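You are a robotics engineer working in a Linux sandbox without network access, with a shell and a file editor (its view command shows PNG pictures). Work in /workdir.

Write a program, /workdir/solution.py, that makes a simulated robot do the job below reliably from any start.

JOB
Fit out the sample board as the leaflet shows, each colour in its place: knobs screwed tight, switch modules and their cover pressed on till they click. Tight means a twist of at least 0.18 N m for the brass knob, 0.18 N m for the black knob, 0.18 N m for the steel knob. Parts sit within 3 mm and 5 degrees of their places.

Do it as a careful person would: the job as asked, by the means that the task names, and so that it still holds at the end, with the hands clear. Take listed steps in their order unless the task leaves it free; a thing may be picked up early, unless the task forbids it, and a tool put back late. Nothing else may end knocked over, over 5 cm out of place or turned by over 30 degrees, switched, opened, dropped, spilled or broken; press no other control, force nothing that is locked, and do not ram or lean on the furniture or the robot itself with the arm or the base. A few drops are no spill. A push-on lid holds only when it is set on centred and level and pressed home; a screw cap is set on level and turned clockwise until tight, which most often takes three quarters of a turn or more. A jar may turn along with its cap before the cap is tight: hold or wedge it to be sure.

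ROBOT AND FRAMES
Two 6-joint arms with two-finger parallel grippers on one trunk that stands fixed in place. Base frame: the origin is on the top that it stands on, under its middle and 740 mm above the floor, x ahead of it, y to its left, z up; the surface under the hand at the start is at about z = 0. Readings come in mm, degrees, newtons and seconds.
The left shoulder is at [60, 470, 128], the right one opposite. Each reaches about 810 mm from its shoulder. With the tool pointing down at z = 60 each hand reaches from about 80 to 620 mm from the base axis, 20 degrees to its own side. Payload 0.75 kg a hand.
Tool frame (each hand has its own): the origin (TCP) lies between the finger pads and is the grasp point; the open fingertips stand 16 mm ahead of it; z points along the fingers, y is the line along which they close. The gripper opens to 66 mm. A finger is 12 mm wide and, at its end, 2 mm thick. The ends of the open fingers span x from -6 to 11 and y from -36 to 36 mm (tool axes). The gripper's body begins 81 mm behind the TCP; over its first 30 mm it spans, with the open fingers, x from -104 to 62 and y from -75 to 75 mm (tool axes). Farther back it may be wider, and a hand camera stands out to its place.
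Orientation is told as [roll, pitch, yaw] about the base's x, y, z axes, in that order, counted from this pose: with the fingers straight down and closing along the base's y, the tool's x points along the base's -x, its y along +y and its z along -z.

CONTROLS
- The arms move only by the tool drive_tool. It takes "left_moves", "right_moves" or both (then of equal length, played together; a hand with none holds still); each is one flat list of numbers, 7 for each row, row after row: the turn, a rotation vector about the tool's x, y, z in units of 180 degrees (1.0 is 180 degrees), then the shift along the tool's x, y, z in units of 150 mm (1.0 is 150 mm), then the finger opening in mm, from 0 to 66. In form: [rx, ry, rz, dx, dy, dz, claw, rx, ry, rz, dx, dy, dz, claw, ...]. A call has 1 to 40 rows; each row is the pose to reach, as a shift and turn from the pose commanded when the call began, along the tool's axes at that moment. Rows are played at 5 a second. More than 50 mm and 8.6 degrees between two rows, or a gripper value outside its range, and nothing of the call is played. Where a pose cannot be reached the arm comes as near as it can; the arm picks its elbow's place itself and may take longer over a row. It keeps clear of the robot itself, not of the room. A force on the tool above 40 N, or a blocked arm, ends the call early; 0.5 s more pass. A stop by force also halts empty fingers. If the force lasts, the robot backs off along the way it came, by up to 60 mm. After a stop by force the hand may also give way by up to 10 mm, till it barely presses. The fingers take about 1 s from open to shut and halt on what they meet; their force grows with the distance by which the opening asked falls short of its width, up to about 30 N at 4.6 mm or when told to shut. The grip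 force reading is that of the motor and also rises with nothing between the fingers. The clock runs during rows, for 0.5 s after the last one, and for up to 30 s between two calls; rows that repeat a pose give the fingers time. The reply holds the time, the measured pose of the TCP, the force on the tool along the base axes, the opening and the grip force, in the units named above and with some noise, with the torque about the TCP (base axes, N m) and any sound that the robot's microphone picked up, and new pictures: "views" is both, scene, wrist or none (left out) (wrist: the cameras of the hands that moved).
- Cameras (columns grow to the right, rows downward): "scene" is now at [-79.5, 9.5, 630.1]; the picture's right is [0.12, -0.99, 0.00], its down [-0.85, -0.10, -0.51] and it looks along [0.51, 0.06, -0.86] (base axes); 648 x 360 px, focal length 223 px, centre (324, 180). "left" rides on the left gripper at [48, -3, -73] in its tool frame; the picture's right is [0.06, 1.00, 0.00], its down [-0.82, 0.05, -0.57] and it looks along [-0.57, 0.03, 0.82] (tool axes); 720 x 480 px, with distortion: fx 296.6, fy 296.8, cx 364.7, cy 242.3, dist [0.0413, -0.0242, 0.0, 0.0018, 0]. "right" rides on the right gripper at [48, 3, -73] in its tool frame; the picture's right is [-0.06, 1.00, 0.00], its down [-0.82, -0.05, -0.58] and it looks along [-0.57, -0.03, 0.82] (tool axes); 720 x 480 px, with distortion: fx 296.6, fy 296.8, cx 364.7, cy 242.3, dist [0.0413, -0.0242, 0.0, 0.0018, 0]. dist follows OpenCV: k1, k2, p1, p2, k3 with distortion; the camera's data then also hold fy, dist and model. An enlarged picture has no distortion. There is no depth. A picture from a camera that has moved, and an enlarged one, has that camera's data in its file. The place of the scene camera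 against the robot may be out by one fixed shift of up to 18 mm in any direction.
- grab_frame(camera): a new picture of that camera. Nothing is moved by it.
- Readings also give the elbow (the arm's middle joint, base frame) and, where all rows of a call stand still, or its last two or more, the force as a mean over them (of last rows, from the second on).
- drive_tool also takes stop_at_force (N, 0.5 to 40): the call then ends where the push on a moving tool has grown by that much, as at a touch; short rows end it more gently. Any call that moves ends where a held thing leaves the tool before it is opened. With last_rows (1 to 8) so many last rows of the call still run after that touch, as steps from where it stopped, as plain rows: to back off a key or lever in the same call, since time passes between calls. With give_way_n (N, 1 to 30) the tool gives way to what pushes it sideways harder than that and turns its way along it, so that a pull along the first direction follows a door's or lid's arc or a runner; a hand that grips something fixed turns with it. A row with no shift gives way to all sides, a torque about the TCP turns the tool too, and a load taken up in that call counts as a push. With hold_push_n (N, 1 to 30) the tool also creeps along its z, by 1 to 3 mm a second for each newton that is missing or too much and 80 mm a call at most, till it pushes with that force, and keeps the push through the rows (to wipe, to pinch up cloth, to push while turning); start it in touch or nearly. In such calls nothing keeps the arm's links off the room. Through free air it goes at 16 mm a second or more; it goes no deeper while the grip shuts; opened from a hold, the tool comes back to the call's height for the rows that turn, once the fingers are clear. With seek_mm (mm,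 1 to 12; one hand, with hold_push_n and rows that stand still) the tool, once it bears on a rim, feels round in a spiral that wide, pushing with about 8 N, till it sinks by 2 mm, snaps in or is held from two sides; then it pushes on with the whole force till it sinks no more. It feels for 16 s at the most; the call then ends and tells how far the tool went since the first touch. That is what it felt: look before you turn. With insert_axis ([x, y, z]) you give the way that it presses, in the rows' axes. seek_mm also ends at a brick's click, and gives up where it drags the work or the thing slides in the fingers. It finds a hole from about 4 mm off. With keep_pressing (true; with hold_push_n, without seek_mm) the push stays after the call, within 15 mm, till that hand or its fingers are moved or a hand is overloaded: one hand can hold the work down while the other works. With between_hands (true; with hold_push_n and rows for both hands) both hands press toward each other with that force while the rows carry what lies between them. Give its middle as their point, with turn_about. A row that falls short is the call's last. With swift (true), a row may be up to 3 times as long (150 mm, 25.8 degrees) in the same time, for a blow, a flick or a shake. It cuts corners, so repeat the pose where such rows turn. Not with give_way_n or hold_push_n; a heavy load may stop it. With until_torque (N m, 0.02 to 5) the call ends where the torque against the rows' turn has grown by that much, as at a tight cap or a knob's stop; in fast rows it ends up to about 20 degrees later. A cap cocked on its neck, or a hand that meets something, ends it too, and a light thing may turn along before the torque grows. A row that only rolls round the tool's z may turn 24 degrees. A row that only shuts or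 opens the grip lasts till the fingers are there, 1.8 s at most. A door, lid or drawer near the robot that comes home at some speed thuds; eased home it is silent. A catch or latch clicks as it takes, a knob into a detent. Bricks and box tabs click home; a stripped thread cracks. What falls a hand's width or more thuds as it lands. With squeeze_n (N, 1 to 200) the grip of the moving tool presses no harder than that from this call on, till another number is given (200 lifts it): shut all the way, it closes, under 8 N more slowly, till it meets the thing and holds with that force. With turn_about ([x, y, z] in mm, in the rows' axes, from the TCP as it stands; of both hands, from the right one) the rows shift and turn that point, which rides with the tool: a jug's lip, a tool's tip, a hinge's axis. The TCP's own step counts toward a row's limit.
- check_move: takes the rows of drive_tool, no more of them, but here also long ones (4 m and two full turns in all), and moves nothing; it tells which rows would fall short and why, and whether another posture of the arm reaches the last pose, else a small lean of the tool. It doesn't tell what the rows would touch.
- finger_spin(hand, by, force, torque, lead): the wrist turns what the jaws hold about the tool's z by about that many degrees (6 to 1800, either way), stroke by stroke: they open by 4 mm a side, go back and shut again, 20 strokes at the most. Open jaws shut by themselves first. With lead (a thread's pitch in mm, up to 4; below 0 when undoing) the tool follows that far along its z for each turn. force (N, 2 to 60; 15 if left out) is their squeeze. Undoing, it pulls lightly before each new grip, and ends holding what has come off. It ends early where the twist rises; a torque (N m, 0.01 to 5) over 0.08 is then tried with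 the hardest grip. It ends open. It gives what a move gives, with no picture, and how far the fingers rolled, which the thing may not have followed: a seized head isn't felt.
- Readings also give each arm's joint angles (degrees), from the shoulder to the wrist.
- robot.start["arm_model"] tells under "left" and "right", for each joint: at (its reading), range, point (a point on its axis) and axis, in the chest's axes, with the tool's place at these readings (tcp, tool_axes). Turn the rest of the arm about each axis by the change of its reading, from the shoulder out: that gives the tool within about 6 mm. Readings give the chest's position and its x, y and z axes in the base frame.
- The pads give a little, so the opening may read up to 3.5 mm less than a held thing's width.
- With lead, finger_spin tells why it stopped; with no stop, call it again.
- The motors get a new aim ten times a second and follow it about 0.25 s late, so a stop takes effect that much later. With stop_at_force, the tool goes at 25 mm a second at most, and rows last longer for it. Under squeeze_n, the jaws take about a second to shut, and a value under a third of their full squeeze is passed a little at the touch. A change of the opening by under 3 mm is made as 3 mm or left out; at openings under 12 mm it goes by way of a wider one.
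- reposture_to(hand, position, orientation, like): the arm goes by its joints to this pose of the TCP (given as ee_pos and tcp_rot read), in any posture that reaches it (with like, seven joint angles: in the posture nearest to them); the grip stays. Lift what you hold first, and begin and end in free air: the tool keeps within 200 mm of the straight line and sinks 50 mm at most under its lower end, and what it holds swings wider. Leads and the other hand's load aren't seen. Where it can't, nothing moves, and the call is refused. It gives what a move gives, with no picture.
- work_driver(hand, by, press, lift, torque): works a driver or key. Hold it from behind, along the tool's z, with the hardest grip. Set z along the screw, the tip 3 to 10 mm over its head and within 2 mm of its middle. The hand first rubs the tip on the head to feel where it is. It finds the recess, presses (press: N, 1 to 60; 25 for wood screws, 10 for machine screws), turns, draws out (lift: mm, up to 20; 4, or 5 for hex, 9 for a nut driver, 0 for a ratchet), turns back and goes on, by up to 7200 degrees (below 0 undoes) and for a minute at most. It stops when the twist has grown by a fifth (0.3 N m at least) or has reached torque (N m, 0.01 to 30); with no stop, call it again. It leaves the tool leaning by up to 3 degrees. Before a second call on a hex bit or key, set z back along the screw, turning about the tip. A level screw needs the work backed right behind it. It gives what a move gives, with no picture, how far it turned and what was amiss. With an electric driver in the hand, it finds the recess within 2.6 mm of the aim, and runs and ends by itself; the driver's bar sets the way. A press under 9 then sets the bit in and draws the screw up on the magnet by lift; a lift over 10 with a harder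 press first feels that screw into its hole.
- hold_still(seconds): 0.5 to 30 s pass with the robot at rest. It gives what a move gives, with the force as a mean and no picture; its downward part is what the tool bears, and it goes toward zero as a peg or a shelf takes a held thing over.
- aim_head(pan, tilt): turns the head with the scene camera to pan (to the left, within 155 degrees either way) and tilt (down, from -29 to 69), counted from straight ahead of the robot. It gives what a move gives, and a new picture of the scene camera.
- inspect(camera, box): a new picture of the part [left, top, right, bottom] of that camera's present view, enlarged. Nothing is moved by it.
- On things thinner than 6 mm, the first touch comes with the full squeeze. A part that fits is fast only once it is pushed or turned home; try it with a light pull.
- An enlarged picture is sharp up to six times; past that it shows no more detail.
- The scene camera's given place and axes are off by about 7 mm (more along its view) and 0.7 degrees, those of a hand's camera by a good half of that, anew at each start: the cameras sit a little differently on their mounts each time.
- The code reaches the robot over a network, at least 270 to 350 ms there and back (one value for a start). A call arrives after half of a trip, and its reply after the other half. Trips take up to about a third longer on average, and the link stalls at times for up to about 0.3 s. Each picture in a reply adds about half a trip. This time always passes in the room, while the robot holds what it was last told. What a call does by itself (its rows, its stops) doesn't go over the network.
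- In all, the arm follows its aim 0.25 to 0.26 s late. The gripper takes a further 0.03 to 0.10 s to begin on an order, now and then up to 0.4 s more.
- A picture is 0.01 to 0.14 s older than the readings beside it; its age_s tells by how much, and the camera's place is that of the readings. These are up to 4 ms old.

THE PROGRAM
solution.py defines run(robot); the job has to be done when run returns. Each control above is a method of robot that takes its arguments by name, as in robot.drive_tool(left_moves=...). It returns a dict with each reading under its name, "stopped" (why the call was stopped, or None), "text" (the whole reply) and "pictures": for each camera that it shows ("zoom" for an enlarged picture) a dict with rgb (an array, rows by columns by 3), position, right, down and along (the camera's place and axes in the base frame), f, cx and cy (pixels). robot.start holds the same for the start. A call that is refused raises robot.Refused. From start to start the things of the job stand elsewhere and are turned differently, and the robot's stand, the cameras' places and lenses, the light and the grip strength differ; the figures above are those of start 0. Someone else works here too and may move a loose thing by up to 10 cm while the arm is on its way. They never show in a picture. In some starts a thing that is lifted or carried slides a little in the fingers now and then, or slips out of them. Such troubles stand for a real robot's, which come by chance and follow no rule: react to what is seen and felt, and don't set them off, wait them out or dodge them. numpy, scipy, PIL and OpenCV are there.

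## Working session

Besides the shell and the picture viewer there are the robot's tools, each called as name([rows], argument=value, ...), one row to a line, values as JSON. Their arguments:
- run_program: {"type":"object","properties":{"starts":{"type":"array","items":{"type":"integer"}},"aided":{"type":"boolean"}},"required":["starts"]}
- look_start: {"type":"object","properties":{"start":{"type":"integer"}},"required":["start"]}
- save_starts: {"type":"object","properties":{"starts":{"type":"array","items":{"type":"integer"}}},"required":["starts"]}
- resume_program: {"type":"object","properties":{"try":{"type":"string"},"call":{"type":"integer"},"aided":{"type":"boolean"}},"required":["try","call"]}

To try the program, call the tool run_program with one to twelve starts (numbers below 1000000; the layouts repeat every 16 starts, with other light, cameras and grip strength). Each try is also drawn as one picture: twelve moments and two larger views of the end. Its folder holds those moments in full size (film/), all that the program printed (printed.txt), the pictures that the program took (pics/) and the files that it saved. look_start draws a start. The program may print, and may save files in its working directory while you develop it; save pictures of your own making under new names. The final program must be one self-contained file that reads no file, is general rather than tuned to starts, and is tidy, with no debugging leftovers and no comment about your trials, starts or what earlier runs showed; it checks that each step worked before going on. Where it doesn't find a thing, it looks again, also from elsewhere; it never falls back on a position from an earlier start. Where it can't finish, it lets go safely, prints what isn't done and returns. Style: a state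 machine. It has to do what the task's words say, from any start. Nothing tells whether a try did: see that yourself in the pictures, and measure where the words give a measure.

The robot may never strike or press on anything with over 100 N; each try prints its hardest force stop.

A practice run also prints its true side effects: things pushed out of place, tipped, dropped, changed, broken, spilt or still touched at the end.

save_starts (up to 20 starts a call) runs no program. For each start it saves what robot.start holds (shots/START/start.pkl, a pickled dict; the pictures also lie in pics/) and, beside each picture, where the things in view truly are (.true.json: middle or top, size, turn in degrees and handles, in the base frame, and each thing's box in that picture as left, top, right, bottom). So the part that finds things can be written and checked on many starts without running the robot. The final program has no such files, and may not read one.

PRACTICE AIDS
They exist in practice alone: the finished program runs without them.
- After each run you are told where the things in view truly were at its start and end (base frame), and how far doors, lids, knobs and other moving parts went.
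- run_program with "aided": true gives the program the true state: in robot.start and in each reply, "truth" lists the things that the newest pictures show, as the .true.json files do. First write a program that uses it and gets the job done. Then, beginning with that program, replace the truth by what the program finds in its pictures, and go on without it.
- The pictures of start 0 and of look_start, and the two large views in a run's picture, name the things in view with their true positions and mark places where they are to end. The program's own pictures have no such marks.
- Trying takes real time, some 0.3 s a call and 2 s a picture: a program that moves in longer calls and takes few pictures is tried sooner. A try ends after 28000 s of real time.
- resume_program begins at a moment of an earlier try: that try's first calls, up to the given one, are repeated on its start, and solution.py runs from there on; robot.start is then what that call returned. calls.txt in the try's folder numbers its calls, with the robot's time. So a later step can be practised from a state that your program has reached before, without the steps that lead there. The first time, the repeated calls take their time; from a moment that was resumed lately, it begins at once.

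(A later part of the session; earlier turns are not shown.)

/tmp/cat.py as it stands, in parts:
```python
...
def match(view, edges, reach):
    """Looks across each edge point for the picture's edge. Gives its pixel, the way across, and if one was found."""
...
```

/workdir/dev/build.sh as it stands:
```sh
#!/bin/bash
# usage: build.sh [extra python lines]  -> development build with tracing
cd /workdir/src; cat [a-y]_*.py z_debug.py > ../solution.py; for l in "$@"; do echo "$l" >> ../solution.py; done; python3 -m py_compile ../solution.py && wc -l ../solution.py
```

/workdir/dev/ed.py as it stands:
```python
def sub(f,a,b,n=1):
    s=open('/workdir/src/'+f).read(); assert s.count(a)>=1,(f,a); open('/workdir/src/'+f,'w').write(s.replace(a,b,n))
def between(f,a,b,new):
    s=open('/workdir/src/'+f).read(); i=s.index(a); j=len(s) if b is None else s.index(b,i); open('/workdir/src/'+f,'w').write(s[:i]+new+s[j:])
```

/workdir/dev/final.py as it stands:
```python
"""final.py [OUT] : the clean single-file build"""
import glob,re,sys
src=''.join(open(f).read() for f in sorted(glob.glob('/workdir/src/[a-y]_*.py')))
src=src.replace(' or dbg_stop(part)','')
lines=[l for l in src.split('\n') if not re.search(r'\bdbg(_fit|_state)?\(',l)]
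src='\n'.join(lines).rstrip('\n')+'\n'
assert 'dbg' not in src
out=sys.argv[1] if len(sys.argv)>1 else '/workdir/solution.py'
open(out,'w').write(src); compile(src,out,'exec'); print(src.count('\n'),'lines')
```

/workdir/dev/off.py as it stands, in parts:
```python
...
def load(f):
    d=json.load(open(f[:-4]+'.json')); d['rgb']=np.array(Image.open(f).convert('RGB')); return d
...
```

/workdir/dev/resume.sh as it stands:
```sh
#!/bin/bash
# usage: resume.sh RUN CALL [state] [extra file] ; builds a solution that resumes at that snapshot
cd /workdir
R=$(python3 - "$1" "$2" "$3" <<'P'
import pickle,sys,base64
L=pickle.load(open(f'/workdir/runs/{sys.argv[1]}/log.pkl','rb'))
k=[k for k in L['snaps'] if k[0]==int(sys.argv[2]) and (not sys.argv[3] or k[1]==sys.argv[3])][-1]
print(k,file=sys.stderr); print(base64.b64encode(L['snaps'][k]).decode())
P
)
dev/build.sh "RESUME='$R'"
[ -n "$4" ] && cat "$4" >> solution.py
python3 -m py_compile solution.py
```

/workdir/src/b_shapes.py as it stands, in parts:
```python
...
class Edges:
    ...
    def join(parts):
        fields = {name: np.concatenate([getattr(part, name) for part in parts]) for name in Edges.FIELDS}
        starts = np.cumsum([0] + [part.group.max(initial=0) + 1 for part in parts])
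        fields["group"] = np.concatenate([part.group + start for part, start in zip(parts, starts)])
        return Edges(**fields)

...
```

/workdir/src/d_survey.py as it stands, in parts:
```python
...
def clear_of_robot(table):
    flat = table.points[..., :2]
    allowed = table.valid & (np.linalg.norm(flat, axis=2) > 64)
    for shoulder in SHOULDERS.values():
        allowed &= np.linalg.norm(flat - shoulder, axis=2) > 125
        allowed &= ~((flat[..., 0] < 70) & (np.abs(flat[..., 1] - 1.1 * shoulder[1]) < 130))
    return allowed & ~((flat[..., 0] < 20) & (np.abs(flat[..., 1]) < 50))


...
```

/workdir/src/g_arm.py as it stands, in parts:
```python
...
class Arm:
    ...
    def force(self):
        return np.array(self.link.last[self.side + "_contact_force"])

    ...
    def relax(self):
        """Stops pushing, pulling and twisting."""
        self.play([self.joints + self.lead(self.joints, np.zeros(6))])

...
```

```bash
cd /workdir && cp -r src old/src_033 && bash dev/build.sh && cat dev/drop.py >> solution.py && python3 -m py_compile solution.py && sed -n 1,40p dev/p2.py && cat dev/sum.py | head -30
```

```text
2588 ../solution.py
from p1 import *
def at(run,n,state='choose'):
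    job=snap(run,n,state)
    for p,q in zip(job.parts,parts_in_order()): p.edges,p.wire=q.edges,q.wire
    for a in job.arms: a.load=None
    return job
def why(job,part):
    print(part.name,untwist(part.pose),tilt_of(part.pose),'board',untwist(job.board)[[0,1,5]],'leaflet',untwist(job.leaflet)[[0,1,5]])
    bl=job.blocks(part)
    for arm in job.arms:
        a=ranked_grasps(arm,part.shape,part.pose,bl,STRAIGHT); b=ranked_grasps(arm,part.shape,part.pose,bl,leans_for(part.shape,part.pose))
        print(arm.side,len(a),len(b),[(round(c),g.spin,g.lean,g.opening) for c,g in (a[:3]+b[:5])])
    print('stopovers',[(round(c),s[:3,3].round()) for c,s in job.stopovers(part)])
    print(len(job.ways_to_place(part,part.pose)),[(round(c),g.arm.side,g.spin,g.lean) for c,g,d in job.ways_by_stopover(part)[:4]])
"""sum.py RUNPREFIX : one line of summary and the setbacks for each start"""
import sys,glob,re
for d in sorted(glob.glob(f'/workdir/runs/{sys.argv[1]}*'),key=lambda d:int(d.split('start')[-1])):
    try: T=open(d+'/trace.txt').read().split('\n')
    except OSError: print(d,'no trace'); continue
    P=open(d+'/printed.txt').read().strip().split('\n')
    print('==',d.split('/')[-1],T[-2][:11],P[-1][:150])
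    k=0
    for l in T:
        if 'SETBACK' in l or 'Traceback' in l or 'Error' in l:
            k+=1
            if k<=int(sys.argv[2] if len(sys.argv)>2 else 6): print('   ',l[:150])
    if k>6: print('    ...',k)
```

run_program(starts=[82,87,95,92], aided=true)

```text
start 82: the program ran to its end; ended at 2960 s after 1668 calls; force stops 0; side effects: none; picture: runs/034_start82/film.png
truly, at the start (base frame, mm): marble sample middle [352.0, -369.0, 10.0], turned 107.0 degrees; granite sample middle [42.0, -97.0, 10.0], turned 146.0 degrees; limestone sample middle [53.0, -186.0, 10.0], turned 32.0 degrees; terrazzo sample middle [259.0, -484.0, 10.0], turned 23.0 degrees; blue door sample middle [83.0, 296.0, 9.0], turned 5.0 degrees; white door sample middle [325.0, 196.0, 9.0], turned -96.0 degrees; green door sample middle [212.0, 392.0, 9.0], turned -82.0 degrees; brass knob middle [425.0, 242.0, 13.0], turned 164.0 degrees; black knob middle [105.0, 196.0, 13.0], turned -110.0 degrees; steel knob middle [420.0, 99.0, 13.0], turned 176.0 degrees; switch module middle [412.0, -172.0, 14.0], turned -105.0 degrees; switch module middle [516.0, -477.0, 14.0], turned -130.0 degrees; switch cover middle [460.0, -360.0, 5.0], turned 87.0 degrees; sample board middle [260.0, -65.0, 23.0], turned -90.0 degrees; leaflet middle [554.0, -65.0, 133.0], turned -90.0 degrees
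truly, at the end (base frame, mm): marble sample middle [195.0, 62.0, 31.0], turned 90.0 degrees; granite sample middle [195.0, -22.0, 31.0], turned 90.0 degrees; limestone sample middle [194.0, -108.0, 31.0], turned -1.0 degrees; terrazzo sample middle [194.0, -193.0, 31.0], turned 0.0 degrees; blue door sample middle [301.0, 62.0, 30.0], turned -90.0 degrees; white door sample middle [301.0, -23.0, 30.0], turned -90.0 degrees; green door sample middle [300.0, -108.0, 30.0], turned -90.0 degrees; brass knob middle [281.0, 62.0, 52.0], turned 49.0 degrees; black knob middle [281.0, -23.0, 52.0], turned -163.0 degrees; steel knob middle [280.0, -108.0, 52.0], turned -115.0 degrees; switch module middle [319.0, -193.0, 32.0], turned 90.0 degrees; switch module middle [282.0, -193.0, 32.0], turned 90.0 degrees; switch cover middle [300.0, -193.0, 32.0], turned -90.0 degrees

start 87: the program ran to its end; ended at 2884 s after 1657 calls; force stops 0; side effects: none; picture: runs/034_start87/film.png
truly, at the start (base frame, mm): marble sample middle [216.0, -418.0, 10.0], turned 6.0 degrees; granite sample middle [376.0, -322.0, 10.0], turned -40.0 degrees; limestone sample middle [168.0, -80.0, 10.0], turned -165.0 degrees; terrazzo sample middle [190.0, -235.0, 10.0], turned 7.0 degrees; blue door sample middle [233.0, 244.0, 9.0], turned -169.0 degrees; white door sample middle [436.0, 210.0, 9.0], turned -163.0 degrees; green door sample middle [517.0, 378.0, 9.0], turned -67.0 degrees; brass knob middle [319.0, 287.0, 13.0], turned 69.0 degrees; black knob middle [537.0, 274.0, 13.0], turned -89.0 degrees; steel knob middle [251.0, 365.0, 13.0], turned -124.0 degrees; switch module middle [105.0, -322.0, 14.0], turned 142.0 degrees; switch module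 middle [344.0, -425.0, 14.0], turned -147.0 degrees; switch cover middle [524.0, -367.0, 5.0], turned 121.0 degrees; sample board middle [360.0, -65.0, 23.0], turned -90.0 degrees; leaflet middle [601.0, -63.0, 133.0], turned -92.0 degrees
truly, at the end (base frame, mm): marble sample middle [291.0, 61.0, 31.0], turned 0.0 degrees; granite sample middle [292.0, -25.0, 31.0], turned 0.0 degrees; limestone sample middle [293.0, -109.0, 31.0], turned -180.0 degrees; terrazzo sample middle [294.0, -194.0, 31.0], turned 0.0 degrees; blue door sample middle [397.0, 62.0, 30.0], turned -90.0 degrees; white door sample middle [399.0, -23.0, 30.0], turned -90.0 degrees; green door sample middle [399.0, -108.0, 30.0], turned -90.0 degrees; brass knob middle [378.0, 61.0, 52.0], turned 49.0 degrees; black knob middle [347.0, 309.0, 14.0], turned -29.0 degrees; steel knob middle [379.0, -109.0, 52.0], turned -46.0 degrees; switch module middle [381.0, -193.0, 32.0], turned 90.0 degrees; switch module middle [418.0, -193.0, 32.0], turned -89.0 degrees; switch cover middle [400.0, -193.0, 32.0], turned -89.0 degrees

start 95: the program ran to its end; ended at 3738 s after 2051 calls; force stops 4, the hardest at 44 N; side effects: none; picture: runs/034_start95/film.png
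truly, at the start (base frame, mm): marble sample middle [273.0, -434.0, 10.0], turned 46.0 degrees; granite sample middle [143.0, -307.0, 10.0], turned 71.0 degrees; limestone sample middle [267.0, -230.0, 10.0], turned 137.0 degrees; terrazzo sample middle [274.0, -321.0, 10.0], turned -171.0 degrees; blue door sample middle [266.0, 405.0, 9.0], turned -38.0 degrees; white door sample middle [510.0, 313.0, 9.0], turned 107.0 degrees; green door sample middle [196.0, 289.0, 9.0], turned -88.0 degrees; brass knob middle [108.0, 248.0, 13.0], turned 43.0 degrees; black knob middle [424.0, 34.0, 13.0], turned 5.0 degrees; steel knob middle [303.0, 251.0, 13.0], turned 179.0 degrees; switch module middle [-6.0, -310.0, 14.0], turned -127.0 degrees; switch module middle [416.0, -59.0, 14.0], turned 72.0 degrees; switch cover middle [417.0, -364.0, 5.0], turned -130.0 degrees; sample board middle [260.0, 35.0, 23.0], turned -90.0 degrees; leaflet middle [554.0, 35.0, 133.0], turned -90.0 degrees
truly, at the end (base frame, mm):

start 92: the program ran to its end; ended at 2840 s after 1606 calls; force stops 0; side effects: none; picture: runs/034_start92/film.png
truly, at the start (base frame, mm): marble sample middle [470.0, -456.0, 10.0], turned -66.0 degrees; granite sample middle [474.0, -368.0, 10.0], turned 89.0 degrees; limestone sample middle [285.0, -376.0, 10.0], turned -106.0 degrees; terrazzo sample middle [315.0, -230.0, 10.0], turned -98.0 degrees; blue door sample middle [394.0, 288.0, 9.0], turned 69.0 degrees; white door sample middle [433.0, 446.0, 9.0], turned 174.0 degrees; green door sample middle [133.0, 75.0, 9.0], turned -20.0 degrees; brass knob middle [163.0, 347.0, 13.0], turned -99.0 degrees; black knob middle [279.0, 387.0, 13.0], turned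 -15.0 degrees; steel knob middle [597.0, 361.0, 13.0], turned -58.0 degrees; switch module middle [187.0, -102.0, 14.0], turned -68.0 degrees; switch module middle [655.0, -276.0, 14.0], turned -163.0 degrees; switch cover middle [433.0, -239.0, 5.0], turned -170.0 degrees; sample board middle [360.0, 35.0, 23.0], turned -90.0 degrees; leaflet middle [633.0, 1.0, 133.0], turned -85.0 degrees
truly, at the end (base frame, mm): marble sample middle [286.0, 162.0, 31.0], turned -88.0 degrees; granite sample middle [288.0, 77.0, 31.0], turned 1.0 degrees; limestone sample middle [290.0, -9.0, 31.0], turned -88.0 degrees; terrazzo sample middle [293.0, -94.0, 31.0], turned -88.0 degrees; blue door sample middle [391.0, 165.0, 30.0], turned -88.0 degrees; white door sample middle [393.0, 80.0, 30.0], turned -88.0 degrees; green door sample middle [396.0, -5.0, 30.0], turned -88.0 degrees; brass knob middle [371.0, 164.0, 52.0], turned -109.0 degrees; black knob middle [374.0, 79.0, 52.0], turned 162.0 degrees; steel knob middle [376.0, -6.0, 52.0], turned 28.0 degrees; switch module middle [380.0, -91.0, 32.0], turned -88.0 degrees; switch module middle [417.0, -90.0, 32.0], turned -88.0 degrees; switch cover middle [399.0, -90.0, 32.0], turned -88.0 degrees
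```

```bash
cd /workdir && cp old/solution_030.py solution.py; grep -c DROP runs/034_start*/trace.txt; grep -H "GIVEN\|Traceback\|SETBACK" runs/034_start*/trace.txt | grep -v "let go" | sed 's/runs.034_//;s/.trace.txt//' | cut -c1-190; tail -5 runs/034_start95/trace.txt | cut -c1-200
```

```text
runs/034_start82/trace.txt:13
runs/034_start87/trace.txt:13
runs/034_start92/trace.txt:13
runs/034_start95/trace.txt:13
start82:  92   148 SETBACK bring the marble sample slipped out 
start82: 173   291 SETBACK bring the granite sample slipped out 
start82: 272   461 SETBACK bring the limestone sample slipped out 
start82: 351   596 SETBACK bring the terrazzo sample slipped out 
start82: 430   721 SETBACK bring the blue door slipped out 
start82: 517   858 SETBACK bring the white door slipped out 
start82: 625  1041 SETBACK bring the green door slipped out 
start82: 716  1193 SETBACK bring the brass knob slipped out 
start82: 906  1569 SETBACK bring the black knob slipped out 
start82:1110  1975 SETBACK bring the steel knob slipped out 
start82:1307  2359 SETBACK bring the far switch module slipped out 
start82:1406  2511 SETBACK bring the near switch module slipped out 
start82:1585  2834 SETBACK bring the switch cover slipped out 
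start87:  92   153 SETBACK bring the marble sample slipped out 
start87: 170   282 SETBACK bring the granite sample slipped out 
start87: 248   412 SETBACK bring the limestone sample slipped out 
start87: 329   541 SETBACK bring the terrazzo sample slipped out 
start87: 410   666 SETBACK bring the blue door slipped out 
start87: 555   910 SETBACK bring the white door slipped out 
start87: 668  1107 SETBACK bring the green door slipped out 
start87: 748  1234 SETBACK bring the brass knob slipped out 
start87: 955  1647 SETBACK bring the black knob slipped out 
start87: 990  1712 SETBACK approach the black knob is not where it was 
start87:1024  1775 SETBACK approach the black knob is not where it was 
start87:1057  1831 SETBACK approach the black knob is not where it was 
start87:1100  1907 SETBACK set_down a pose is out of the left hand's reach 
start87:1110  1928 GIVEN UP black knob
start87:1138  1984 SETBACK approach the steel knob is not where it was 
start87:1182  2064 SETBACK bring the steel knob slipped out 
start87:1353  2414 SETBACK bring the far switch module slipped out 
start87:1456  2566 SETBACK bring the near switch module slipped out 
start87:1554  2726 SETBACK bring the switch cover slipped out 
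start92: 113   193 SETBACK bring the marble sample slipped out 
start92: 214   364 SETBACK bring the granite sample slipped out 
start92: 298   503 SETBACK bring the limestone sample slipped out 
start92: 367   611 SETBACK approach the terrazzo sample is not where it was 
start92: 394   653 SETBACK bring the terrazzo sample slipped out 
start92: 476   785 SETBACK bring the blue door slipped out 
start92: 558   921 SETBACK bring the white door slipped out 
start92: 659  1085 SETBACK bring the green door slipped out 
start92: 769  1272 SETBACK bring the brass knob slipped out 
start92: 946  1634 SETBACK bring the black knob slipped out 
start92:1126  2002 SETBACK bring the steel knob slipped out 
start92:1330  2404 SETBACK bring the far switch module slipped out 
start92:1427  2562 SETBACK bring the near switch module slipped out 
start92:1528  2724 SETBACK bring the switch cover slipped out 
start95: 109   195 SETBACK take the left arm was stopped: stopped in row 5 (left hand): the held thing left the tool; the commanded pose is now the measured one 
start95: 152   268 SETBACK bring the marble sample slipped out 
start95: 230   397 SETBACK bring the granite sample slipped out 
start95: 310   542 SETBACK bring the limestone sample slipped out 
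start95: 394   689 SETBACK take the right arm was stopped: stopped in row 5 (right hand): the held thing left the tool; the commanded pose is now the measured one 
start95: 437   758 SETBACK bring the terrazzo sample slipped out 
start95: 517   890 SETBACK bring the blue door slipped out 
start95: 629  1081 SETBACK bring the white door slipped out 
start95: 670  1144 SETBACK bring the left arm was stopped: stopped in row 4 (left hand): the held thing left the tool; the commanded pose is now the measured one 
start95: 753  1278 SETBACK bring the green door slipped out 
start95: 832  1403 SETBACK bring the brass knob slipped out 
start95: 873  1472 SETBACK take the left arm was stopped: stopped in row 3 (left hand): the force on the tool passed its limit at 43 N (the readings are from after the stop); the commanded p
start95: 916  1544 SETBACK take the left arm was stopped: stopped in row 4 (left hand): the force on the tool passed its limit at 44 N (the readings are from after the stop); the commanded p
start95: 959  1623 SETBACK take the left arm was stopped: stopped in row 4 (left hand): the force on the tool passed its limit at 40 N (the readings are from after the stop); the commanded p
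start95:1002  1696 SETBACK take the left arm was stopped: stopped in row 4 (left hand): the force on the tool passed its limit at 40 N (the readings are from after the stop); the commanded p
start95:1007  1705 GIVEN UP brass knob
start95:1098  1906 SETBACK bring the black knob slipped out 
start95:1260  2238 SETBACK insert the black knob does not go in 
start95:1412  2564 SETBACK bring the steel knob slipped out 
start95:1582  2914 SETBACK bring the far switch module slipped out 
start95:1623  2986 SETBACK take the fingers do not get down beside the far switch module 
start95:1758  3226 SETBACK approach the near switch module is not where it was 
start95:1774  3249 SETBACK approach the near switch module is not where it was 
start95:1841  3374 SETBACK bring the near switch module slipped out 
start95:1971  3610 SETBACK bring the switch cover slipped out 
2044  3734    >> drive_tool None stops so far: 4, the hardest at 44 N
2051  3734 survey board still [-0.41 0.10 0.36 0.16 0.02 -0.04] 0.77
2051  3734   top [672.46 39.73] -0.22 from board [407.40 0.35]
2051  3734 STATE choose switch cover
2051  3734 STATE finish None
```

View /workdir/runs/034_start95/film.png

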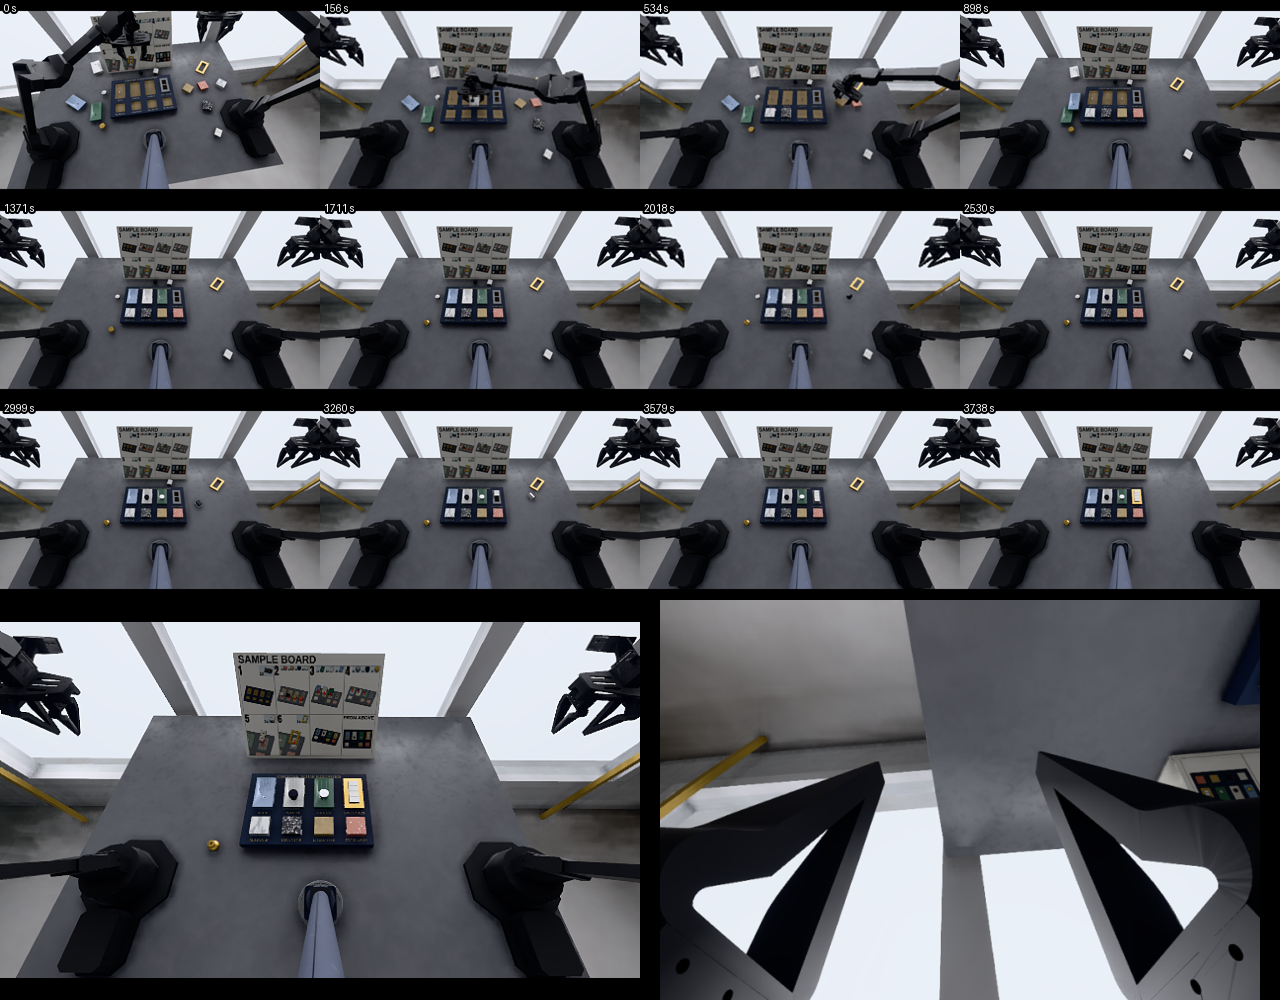

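```bash
cd /workdir && awk '$1>=826 && $1<=920' runs/034_start95/trace.txt | grep -v "STATE examine\|fallen\|travel .* short\|  top\|survey board\|knob (\|module (\|cover (" | cut -c1-200 | head -50; python3 dev/story.py 034_start95 'brass knob' 12;  python3 dev/story.py 034_start87 'black knob' 30
```

```text
 826  1392    settle 0 [0.17 0.99 0.37 -0.15 0.01 0.64] [-0.14 0.34 -0.25 0.06 0.06 0.46]
 827  1394   grip 25.70 32.80
 830  1397   held change [0.01 0.11 -1.07 0.11 -0.18 0.00] 0.98 0.82 59
 830  1397 STATE bring brass knob
 831  1400 DROP brass knob [163.41 229.08 61.82]
 832  1403 SETBACK bring the brass knob slipped out 
 832  1403 STATE recover brass knob
 834  1406 STATE choose brass knob
 834  1406 STATE search brass knob
 842  1410    black knob False
 847  1410   leads [146.00 282.00] [126.00 82.00] [163.82 228.69] [414.00 42.00] [126.00 -42.00]
 859  1438   examined [146.77 282.91 18.00] -> [152.43 287.12 14.70] yaw -173.82 tilt 179.76 0.85 0.70 515
 859  1438 STATE choose brass knob
 860  1438   refused left 227.98 0 (0 144)
 861  1438 CHOOSE brass knob left 228.35 340 (0 144) 43.00 [345.93 330.29 22.45 41.27 -113.32 50.35]
 861  1438 STATE approach brass knob
 864  1456   see brass knob [-0.22 -1.04 -0.52 0.19 -0.72 0.03] 0.78 0.62 107
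 867  1461   see brass knob [0.38 0.18 -0.22 0.17 -0.47 0.03] 0.68 0.54 95
 867  1461 STATE take brass knob
 868  1463    settle 0 [-0.85 -0.09 -0.86 0.11 0.10 0.11] [0.08 -0.25 0.11 0.20 0.03 0.06]
 869  1465    settle 0 [-1.82 -0.43 2.61 -0.17 0.02 0.02] [0.42 0.58 0.13 0.43 -0.58 -0.14]
 870  1467    settle 1 [-1.75 -0.48 2.60 -0.28 0.07 -0.05] [0.38 0.69 0.05 0.39 -0.45 -0.17]
 871  1469    settle 2 [-1.74 -0.64 2.62 -0.24 -0.02 -0.25] [0.50 0.66 0.03 0.26 -0.46 -0.14]
 872  1470    settle 3 [-1.73 -0.73 2.43 -0.12 -0.07 -0.29] [0.53 0.51 0.09 0.23 -0.51 -0.14]
 873  1472    >> drive_tool stopped in row 3 (left hand): the force on the tool passed its limit at 43 N (the readings are from after the stop); the commanded pose is now the measured one stops so far
 873  1472 SETBACK take the left arm was stopped: stopped in row 3 (left hand): the force on the tool passed its limit at 43 N (the readings are from after the stop); the commanded pose is now the mea
 873  1472 STATE recover brass knob
 874  1473    >> drive_tool None stops so far: 1, the hardest at 43 N
 875  1475    >> drive_tool None stops so far: 1, the hardest at 43 N
 876  1477    >> drive_tool None stops so far: 1, the hardest at 43 N
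 877  1479    >> drive_tool None stops so far: 1, the hardest at 43 N
 878  1480    >> reposture_to None stops so far: 1, the hardest at 43 N
 878  1480 STATE choose brass knob
 878  1480 STATE search brass knob
 879  1486    >> drive_tool None stops so far: 1, the hardest at 43 N
 886  1486    black knob False
 891  1486   leads [146.00 282.00] [126.00 88.00] [152.27 286.20] [82.00 604.00] [114.00 598.00]
 893  1500    >> drive_tool None stops so far: 1, the hardest at 43 N
 894  1501    >> drive_tool None stops so far: 1, the hardest at 43 N
 897  1505    >> drive_tool None stops so far: 1, the hardest at 43 N
 898  1507    >> drive_tool None stops so far: 1, the hardest at 43 N
 901  1511    >> drive_tool None stops so far: 1, the hardest at 43 N
 902  1512    >> drive_tool None stops so far: 1, the hardest at 43 N
 903  1512   examined [146.77 282.91 18.00] -> [152.27 287.37 15.06] yaw 177.15 tilt 179.92 0.82 0.69 498
 903  1512 STATE choose brass knob
 904  1512   refused left 227.38 0 (0 144)
 905  1512 CHOOSE brass knob left 227.74 340 (0 144) 43.00 [345.93 330.29 22.45 41.27 -113.32 50.35]
 905  1512 STATE approach brass knob
 906  1529    >> drive_tool None stops so far: 1, the hardest at 43 N
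 907  1530    >> drive_tool None stops so far: 1, the hardest at 43 N
== 034_start95 brass knob
 818 CHOOSE left 0.1 0 (0 0) 43.0 False 
 821  see [-0.23 -0.70 1.17 -0.00 -0.13 -0.10] 0.97 0.86 58 
 824  see [-0.18 -0.30 0.13 0.04 -0.06 0.06] 1.00 0.89 60 
 831 DROP [163.4 229.0 61.8] 
 832 SETBACK bring the slipped out <[159 227 74] y132 t0>
 847  leads [146.0 282.0] [126.0 82.0] [163.8 228.6] [414.0 42.0] [126.0 -42.0] 
 859  examined [146.77 282.91 18.00] -> [152.43 287.12 14.70] yaw -173.82 tilt 179.76 0.85 0.70 515 <[159 227 74] y132 t0>
 861 CHOOSE left 228.3 340 (0 144) 43.0 [345.9 330.2 22.4 41.2 -113.3 50.3] 
 864  see [-0.22 -1.04 -0.52 0.19 -0.72 0.03] 0.78 0.62 107 
 867  see [0.38 0.18 -0.22 0.17 -0.47 0.03] 0.68 0.54 95 
 873 SETBACK take the left arm was stopped: stopped in row 3 (left hand): the force on the tool passed its limit at 43 N (the readings  <[159 227 74] y132 t0>
 891  leads [146.0 282.0] [126.0 88.0] [152.2 286.2] [82.0 604.0] [114.0 598.0] 
== 034_start87 black knob
 917 CHOOSE left 27.8 0 (0 0) 43.0 [290.2 -24.6 41.0 0.0 0.0 0.7] 
 920  see [1.28 0.65 -0.74 -0.03 -0.02 2.05] 1.00 1.00 58 
 923  see [-0.09 -0.17 0.14 -0.01 -0.06 -2.98] 1.00 0.99 58 
 941 CHOOSE right 5.2 0 (0 0) 43.0 False 
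 944  see [1.36 -0.49 -0.91 0.01 -0.00 0.65] 0.91 0.90 53 
 947  see [-0.22 -0.18 0.38 -0.05 0.01 2.34] 0.91 0.90 53 
 954 DROP [299.2 -24.4 64.7] 
 955 SETBACK bring the slipped out <[334 10 45] y-44 t145>
 970  leads [344.0 8.0] [92.0 -624.0] [299.6 -24.2] [218.0 -12.0] [218.0 -50.0] 
 982  examined [327.22 7.21 45.00] -> [329.18 9.23 41.20] yaw -30.76 tilt 16.30 0.82 0.58 239 <[334 10 45] y-44 t145>
 984 CHOOSE right 29.8 40 (0 -10) 43.0 [290.1 -24.9 41.0 0.0 0.0 -39.2] 
 987  see [-1.86 0.96 -4.84 -0.01 0.12 0.02] 0.60 0.40 35 
 990  see [0.98 0.23 -0.17 0.02 -0.03 -0.01] 0.52 0.38 30 
 990 SETBACK approach the is not where it was <[334 10 45] y-44 t145>
1007  leads [346.0 10.0] [94.0 -626.0] [323.6 10.3] [218.0 40.0] [218.0 -10.0] 
1019  examined [329.13 9.13 45.00] -> [336.07 10.58 44.42] yaw -165.38 tilt 43.80 0.81 0.59 232 <[334 10 45] y-44 t145>
1021 CHOOSE right 10.2 180 (0 0) 43.0 False 
1024  see [-17.06 -4.68 1.20 -0.08 0.11 -0.11] 0.46 0.31 24 
1024 SETBACK approach the is not where it was <[334 10 45] y-44 t145>
1041  leads [346.0 10.0] [92.0 -626.0] [344.6 13.3] [218.0 42.0] [218.0 -14.0] 
1053  examined [329.13 9.13 45.00] -> [331.54 9.87 45.64] yaw -173.56 tilt 148.16 0.80 0.58 287 <[334 10 45] y-44 t145>
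1054 CHOOSE left 214.9 20 (0 -136) 43.0 [307.5 299.8 19.6 -19.1 104.6 -13.4] 
1057  see [0.07 -0.27 -0.88 -0.39 0.03 -0.18] 0.53 0.38 48 
1057 SETBACK approach the is not where it was <[334 10 45] y-44 t145>
1074  leads [346.0 10.0] [92.0 -626.0] [326.7 14.7] [218.0 42.0] [218.0 -12.0] 
1086  examined [329.13 9.13 45.00] -> [331.28 9.75 45.65] yaw -170.67 tilt 149.30 0.88 0.62 316 <[334 10 45] y-44 t145>
1087 CHOOSE left 225.3 20 (0 -136) 36.0 [307.5 299.8 19.6 -19.1 104.6 -13.4] 
1090  see [0.81 0.41 2.35 -1.10 -0.24 -0.31] 0.59 0.43 53 
1093  see [0.03 0.22 0.97 -0.85 0.31 -0.47] 0.62 0.44 58 
1100 SETBACK set_down a pose is out of the left hand's reach <[325 302 39] y-6 t104>
```

```bash
cd /workdir && python3 - <<'P'
import pickle,glob,re,numpy as np
C=pickle.load(open('runs/034_start95/log.pkl','rb'))['calls']
for n in range(867,874): print(n,C[n-1]['left_contact_force'])
F=[]
for d in glob.glob('runs/029_start*')+glob.glob('runs/034_start*'):
    try: C=pickle.load(open(d+'/log.pkl','rb'))['calls']
    except Exception: continue
    st=''
    for l in open(d+'/trace.txt'):
        if ' STATE ' in l: st=' '.join(l.split()[3:])
        m=re.match(r'\s*(\d+)\s+\d+\s+settle (\d) \[(.*?)\]',l)
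        if m:
            c=C[int(m[1])-1]; side='left' if 'left_moves' in c['args'] else 'right'
            if side+'_contact_force' in c: F.append((c[side+'_contact_force'][2],float(m[3].split()[2]),int(m[2]),d[5:],m[1],st))
f=np.array([x[0] for x in F]); print(len(f),np.percentile(f,[1,10,50,90,99,99.7]))
for x in sorted(F,reverse=True)[:32]: print(x)
P
sed -n '/def settle/,/def grip/p' src/g_arm.py
```

```text
    def settle(self, hand, within_mm, within_degrees=1.0, tries=4, sag=None):
        """Corrects the hand's pose by the readings until the fingertips are close enough to where they belong."""
        tips = shift(z=FINGERTIP + 8)
        for attempt in range(tries + 1):
            error = offset(self.hand @ tips, hand @ tips)
            dbg('   settle', attempt, error, self.need(hand) - self.joints)
            if (math.hypot(*error[:2]) < within_mm and abs(error[2]) < (sag or within_mm)
                    and np.abs(error[3:]).max() < within_degrees):
                return True
            if attempt < tries:
                self.move(hand, 8.0)
        return False

    def grip(self, opening, rows=4):Traceback (most recent call last):
  File "<stdin>", line 3, in <module>
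KeyError: 'left_contact_force'
```

```bash
cd /workdir && python3 - <<'P'
import pickle,glob,re,numpy as np
C=pickle.load(open('runs/034_start95/log.pkl','rb'))['calls']
for n in range(867,874): print(n,C[n-1].get('left_contact_force'))
F=[]
for d in glob.glob('runs/029_start*')+glob.glob('runs/034_start*'):
    try: C=pickle.load(open(d+'/log.pkl','rb'))['calls']
    except Exception: continue
    st=''
    for l in open(d+'/trace.txt'):
        if ' STATE ' in l: st=' '.join(l.split()[3:])
        m=re.match(r'\s*(\d+)\s+\d+\s+settle (\d) \[(.*?)\]',l)
        if m:
            c=C[int(m[1])-1]; side='left' if 'left_moves' in c['args'] else 'right'
            if side+'_contact_force' in c: F.append((c[side+'_contact_force'][2],float(m[3].split()[2]),int(m[2]),d[5:],m[1],st))
f=np.array([x[0] for x in F]); print(len(f),np.percentile(f,[1,10,50,90,99,99.7]))
for x in sorted(F,reverse=True)[:32]: print(*x)
P
```

```text
867 None
868 [0.6, -0.4, 0.9]
869 [-8.3, -1.2, 17.0]
870 [-10.0, -1.6, 21.1]
871 [-11.5, -1.1, 27.0]
872 [-15.1, -0.2, 36.1]
873 [-1.4, -0.5, 5.3]
2570 [-2.4    -1.3     0.      1.2    13.293  24.7395]
36.1 2.43 3 034_start95 872 take brass knob
35.2 3.12 3 034_start95 958 take brass knob
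31.5 2.84 2 034_start95 915 take brass knob
29.4 2.78 2 034_start95 1001 take brass knob
28.7 3.01 2 034_start95 957 take brass knob
27.0 2.62 2 034_start95 871 take brass knob
26.0 2.76 1 034_start95 1000 take brass knob
25.8 3.01 1 034_start95 956 take brass knob
24.3 2.94 1 034_start95 914 take brass knob
22.8 1.07 5 034_start95 1623 take far switch module
22.8 1.07 0 034_start95 1623 take far switch module
21.1 2.6 1 034_start95 870 take brass knob
20.6 3.02 0 034_start95 955 take brass knob
20.6 1.18 4 034_start95 1622 take far switch module
19.9 2.95 0 034_start95 913 take brass knob
19.9 1.15 3 034_start95 1621 take far switch module
18.1 1.15 2 034_start95 1620 take far switch module
17.7 2.86 0 034_start95 999 take brass knob
17.0 2.61 0 034_start95 869 take brass knob
16.2 1.4 5 034_start82 1447 take near switch module
16.2 1.4 0 034_start82 1447 take near switch module
15.4 2.35 3 034_start87 481 take blue door
14.9 1.26 4 034_start87 482 take blue door
14.2 1.21 1 034_start95 1619 take far switch module
13.9 2.55 2 034_start87 480 take blue door
13.5 2.64 1 034_start87 479 take blue door
13.2 1.39 4 034_start82 1446 take near switch module
12.6 1.4 3 034_start82 1445 take near switch module
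9.8 1.21 2 034_start82 1444 take near switch module
9.1 2.8 0 034_start87 478 take blue door
9.0 1.16 0 034_start95 1618 take far switch module
8.9 -3.51 5 029_start92 681 insert steel knob
```

```bash
cd /workdir/dev && python3 - <<'P'
from ed import *
sub('g_arm.py','''                return True
            if attempt < tries:
''','''                return True
            if self.force[2] > 15:  # Something bears the hand, and more tries would only lean on it.
                self.relax()
                break
            if attempt < tries:
''')
sub('d_survey.py','''    allowed = table.valid & (np.linalg.norm(flat, axis=2) > 64)
''','''    allowed = table.valid & (np.linalg.norm(flat, axis=2) > 64) & ((np.abs(flat[..., 1]) < 580) | (flat[..., 0] > 220))
''')
P
cd /workdir; cat > /tmp/x2.py <<'P'

STOP_AT='black knob'
P
bash dev/resume.sh 034_start95 859 choose /tmp/x2.py
```

```text
2592 ../solution.py(859, 'choose')
```

resume_program(try="034_start95", call=859, aided=true)

```text
start 95: the program ran to its end; ended at 1853 s after 187 calls; force stops 0; side effects: none; picture: runs/035_start95/film.png
truly, at the start (base frame, mm): marble sample middle [273.0, -434.0, 10.0], turned 46.0 degrees; granite sample middle [143.0, -307.0, 10.0], turned 71.0 degrees; limestone sample middle [267.0, -230.0, 10.0], turned 137.0 degrees; terrazzo sample middle [274.0, -321.0, 10.0], turned -171.0 degrees; blue door sample middle [266.0, 405.0, 9.0], turned -38.0 degrees; white door sample middle [510.0, 313.0, 9.0], turned 107.0 degrees; green door sample middle [196.0, 289.0, 9.0], turned -88.0 degrees; brass knob middle [108.0, 248.0, 13.0], turned 43.0 degrees; black knob middle [424.0, 34.0, 13.0], turned 5.0 degrees; steel knob middle [303.0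, 251.0, 13.0], turned 179.0 degrees; switch module middle [-6.0, -310.0, 14.0], turned -127.0 degrees; switch module middle [416.0, -59.0, 14.0], turned 72.0 degrees; switch cover middle [417.0, -364.0, 5.0], turned -130.0 degrees; sample board middle [260.0, 35.0, 23.0], turned -90.0 degrees; leaflet middle [554.0, 35.0, 133.0], turned -90.0 degrees
truly, at the end (base frame, mm): marble sample middle [192.0, 161.0, 31.0], turned 90.0 degrees; granite sample middle [193.0, 76.0, 31.0], turned 91.0 degrees; limestone sample middle [193.0, -9.0, 31.0], turned -180.0 degrees; terrazzo sample middle [194.0, -94.0, 31.0], turned 90.0 degrees; blue door sample middle [299.0, 162.0, 30.0], turned -90.0 degrees; white door sample middle [299.0, 77.0, 30.0], turned -89.0 degrees; green door sample middle [299.0, -9.0, 30.0], turned -90.0 degrees; brass knob middle [278.0, 161.0, 52.0], turned 7.0 degrees; black knob middle [424.0, 34.0, 13.0], turned 5.0 degrees; steel knob middle [304.0, 252.0, 13.0], turned 180.0 degrees; switch module middle [-6.0, -310.0, 14.0], turned -127.0 degrees; switch module middle [416.0, -59.0, 14.0], turned 72.0 degrees; switch cover middle [417.0, -364.0, 5.0], turned -130.0 degrees
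Not done: black knob, steel knob, far switch module, near switch module, switch cover
```

```bash
cd /workdir && cp old/solution_030.py solution.py; cut -c1-170 runs/035_start95/trace.txt | grep "CHOOSE\|SETB\|examined\|leads\|grip \|GIVEN\|STATE \(screw\|tighten\|finish\)" | head -40
```

```text
 861  1438 CHOOSE brass knob left 228.35 340 (0 144) 43.00 [345.93 330.29 22.45 41.27 -113.32 50.35]
 871  1460   grip 25.50 33.20
 895  1490   leads [342.00 326.00] [414.00 34.00] [344.91 331.63] [126.00 140.00] [126.00 82.00]
 907  1518   examined [343.40 327.05 18.00] -> [348.01 331.86 12.65] yaw -148.81 tilt 71.62 0.90 0.71 403
 908  1518 CHOOSE brass knob left 45.63 200 (0 46) 43.00 [197.70 163.01 41.62 -0.70 3.96 -19.97]
 918  1553   grip 25.50 33.20
 930  1579 CHOOSE brass knob left 0.13 20 (0 0) 43.00 False
 939  1600   grip 25.50 33.10
 959  1634 STATE screw brass knob
1016  1810 STATE tighten brass knob
1046  1849 STATE finish black knob
```

```bash
cd /workdir && python3 dev/final.py && python3 dev/lint.py solution.py && rm -rf old/src_036 && cp -r src old/src_036 && cp solution.py old/solution_036.py && diff old/solution_030.py solution.py | grep '^[>]' | cut -c3-125 | head -120; grep -c "dbg" solution.py
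```

```text
2475 lines
unused attrs []
unknown attrs ['Refused', '__dict__', 'along', 'as_euler', 'as_matrix', 'as_rotvec', 'contrast', 'default_rng', 'face_a', 'face_b', 'from_euler', 'from_matrix', 'group', 'needs', 'normal', 'outward', 'point', 'product', 'slack', 'start', 'x']
long lines []
TABLE_DEPTH, TABLE_WIDTH = 850.0, 1200.0
TABLE_EDGES = Edges.join(
    [line((0, -TABLE_WIDTH / 2, 0), (0, TABLE_WIDTH / 2, 0), (1, 0, 0), UP, UP, 10)]
    + [line((-450, side * TABLE_WIDTH / 2, 0), (0, side * TABLE_WIDTH / 2, 0), (0, side, 0), UP, UP, 10)
       for side in (-1, 1)])
def wall_block(top):
    """The wall behind the table; the table top's frame is in the middle of its far edge."""
    return Block(top @ shift(160, 0, -100), (300, 3000, 1200))


    def __init__(self, views, top=None):
        xs, ys = np.arange(-90, 780, self.STEP), np.arange(-680, 680, self.STEP)
        self.corner = np.array([xs[0], ys[0]])
        if top is not None:
            eye = views[0].eye
            ground = carry(inverse(top), eye + (self.points - eye) * eye[2] / (eye[2] - self.LEVEL))
            self.valid &= within(ground[..., 0] + TABLE_DEPTH / 2, ground[..., 1], TABLE_DEPTH - 16, TABLE_WIDTH - 16)
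def find_table_top(overview, blocks):
    moves = grid(span(180, 5), span(140, 5), [0], span(4, 2))
    fits = [refine([overview], TABLE_EDGES, pose, pose, [10, 10, 0.5, 0.1, 0.1, 2], (3, 2, 1.5), blocks)
            for pose in search(overview, TABLE_EDGES, shift(720), moves, 1.3, 4, blocks)]
    return levelled(max(fits, key=lambda fit: fit.strength).pose, 0)


    allowed = table.valid & (np.linalg.norm(flat, axis=2) > 64) & ((np.abs(flat[..., 1]) < 580) | (flat[..., 0] > 220))
        self.failures, self.rests, self.room, self.astray = 0, 0, 4.0, False
class Cramped(Setback):
    """The robot cut a move short to keep clear of itself."""


                raise (Setback if reply["stopped"] else Cramped)(f"the {self.side} arm was stopped: {trouble}")
            if self.force[2] > 15:  # Something bears the hand, and more tries would only lean on it.
                self.relax()
                break
    def accepts(self, hands, room=4.0):
        """Whether the robot finds the arm clear of its own body at these poses, with some room to spare."""
        around = [self.solve(shift(x, y) @ hand) for hand in hands for x, y in room * grid([-1, 1], [-1, 1])]
POLE_BLOCKS = [*(Block(turn_z(yaw), (108, 45, 40)) for yaw in (0, 45, 90, 135)), Block(shift(), (78, 78, 95)),
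               Block(shift(20) @ turn_y(-9), (50, 50, 600))]
        self.board = self.leaflet = self.top = self.scene_error = self.table = self.table_before = None
    def things(self, without=None):
        """The blocks of the board, its fittings, the parts and the leaflet."""
        return [board_block(self.board), *fittings, *parts, *leaflet_blocks(self.leaflet)]

    def blocks(self, without=None):
        """Everything that a hand has to keep clear of."""
        return [*self.things(without), wall_block(self.top), *POLE_BLOCKS, *BASE_BLOCKS]
        self.top = find_table_top(views[0], leaflet_blocks(self.leaflet))
        self.table, masks = TableMap(views, self.top), self.board_blocks()
        found = sight_parts(self.table, loose, masks, [masks[0], *leaflet_blocks(self.leaflet), wall_block(self.top)])
    def first_clear(self, arm, poses):
        """Joint values for the first of some poses that the open hand can take with room to spare, or None."""
        for pose in poses:
    def lookout(self, arm, pose):
        """Joint values for a hand that looks down from a pose, or from nearer its shoulder."""
        inward = unit(arm.shoulder[:2] - pose[:2, 3])
        return self.first_clear(arm, [shift(*(distance * inward)) @ pose for distance in range(0, 180, 20)])

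        """Looks at a spot from several sides with one hand's camera, and from other sides at each attempt.

        Where the hand has no room or no reach over the spot, it leans away and still looks at it.
        """
        heading = math.degrees(math.atan2(toward[1], toward[0]))
        leans = [planar(*spot, heading + way) @ turn_y(-lean) @ turn_z(wrap(55 * (attempt - 1), 135) - way)
                 for lean, way in [(0, 0), *grid([10, 20, 30, 40], [0, -50, 50, 180])]]
            joints = self.first_clear(arm, [lean @ turn_z(turn) @ shift(-15, 0, height) @ FLIP for lean in leans])
        self.leads, self.barred, self.swept = [], [], False
                    self.part.room += 6 * isinstance(setback, Cramped)
            if grasp.arm.accepts([grasp.hand(part.pose, back) for back in (HOVER, 20, 0)], part.room):
                    table = TableMap([arm.look()], self.top)
            part.failures, part.astray = part.failures + 3, False
        relief = Relief(spot, self.board, self.things(part)[1:])
        if any(np.linalg.norm(spot - barred) < 50 for barred in self.barred):
            return self.examine
        try:
            views = self.views_of(self.arm, spot, part.failures) + [view for view in [overview] if view is not None]
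        finally:
            if self.arm.lost_aim:  # The arm was stopped on its way, so it does not go there again.
                self.barred.append(spot)
            part.astray = part.failures + part.rests > 0  # One that was never touched has been moved, not dropped.
            if arm.accepts([shift(z=25) @ hand, hand, shift(*step) @ hand], part.room):
0
```

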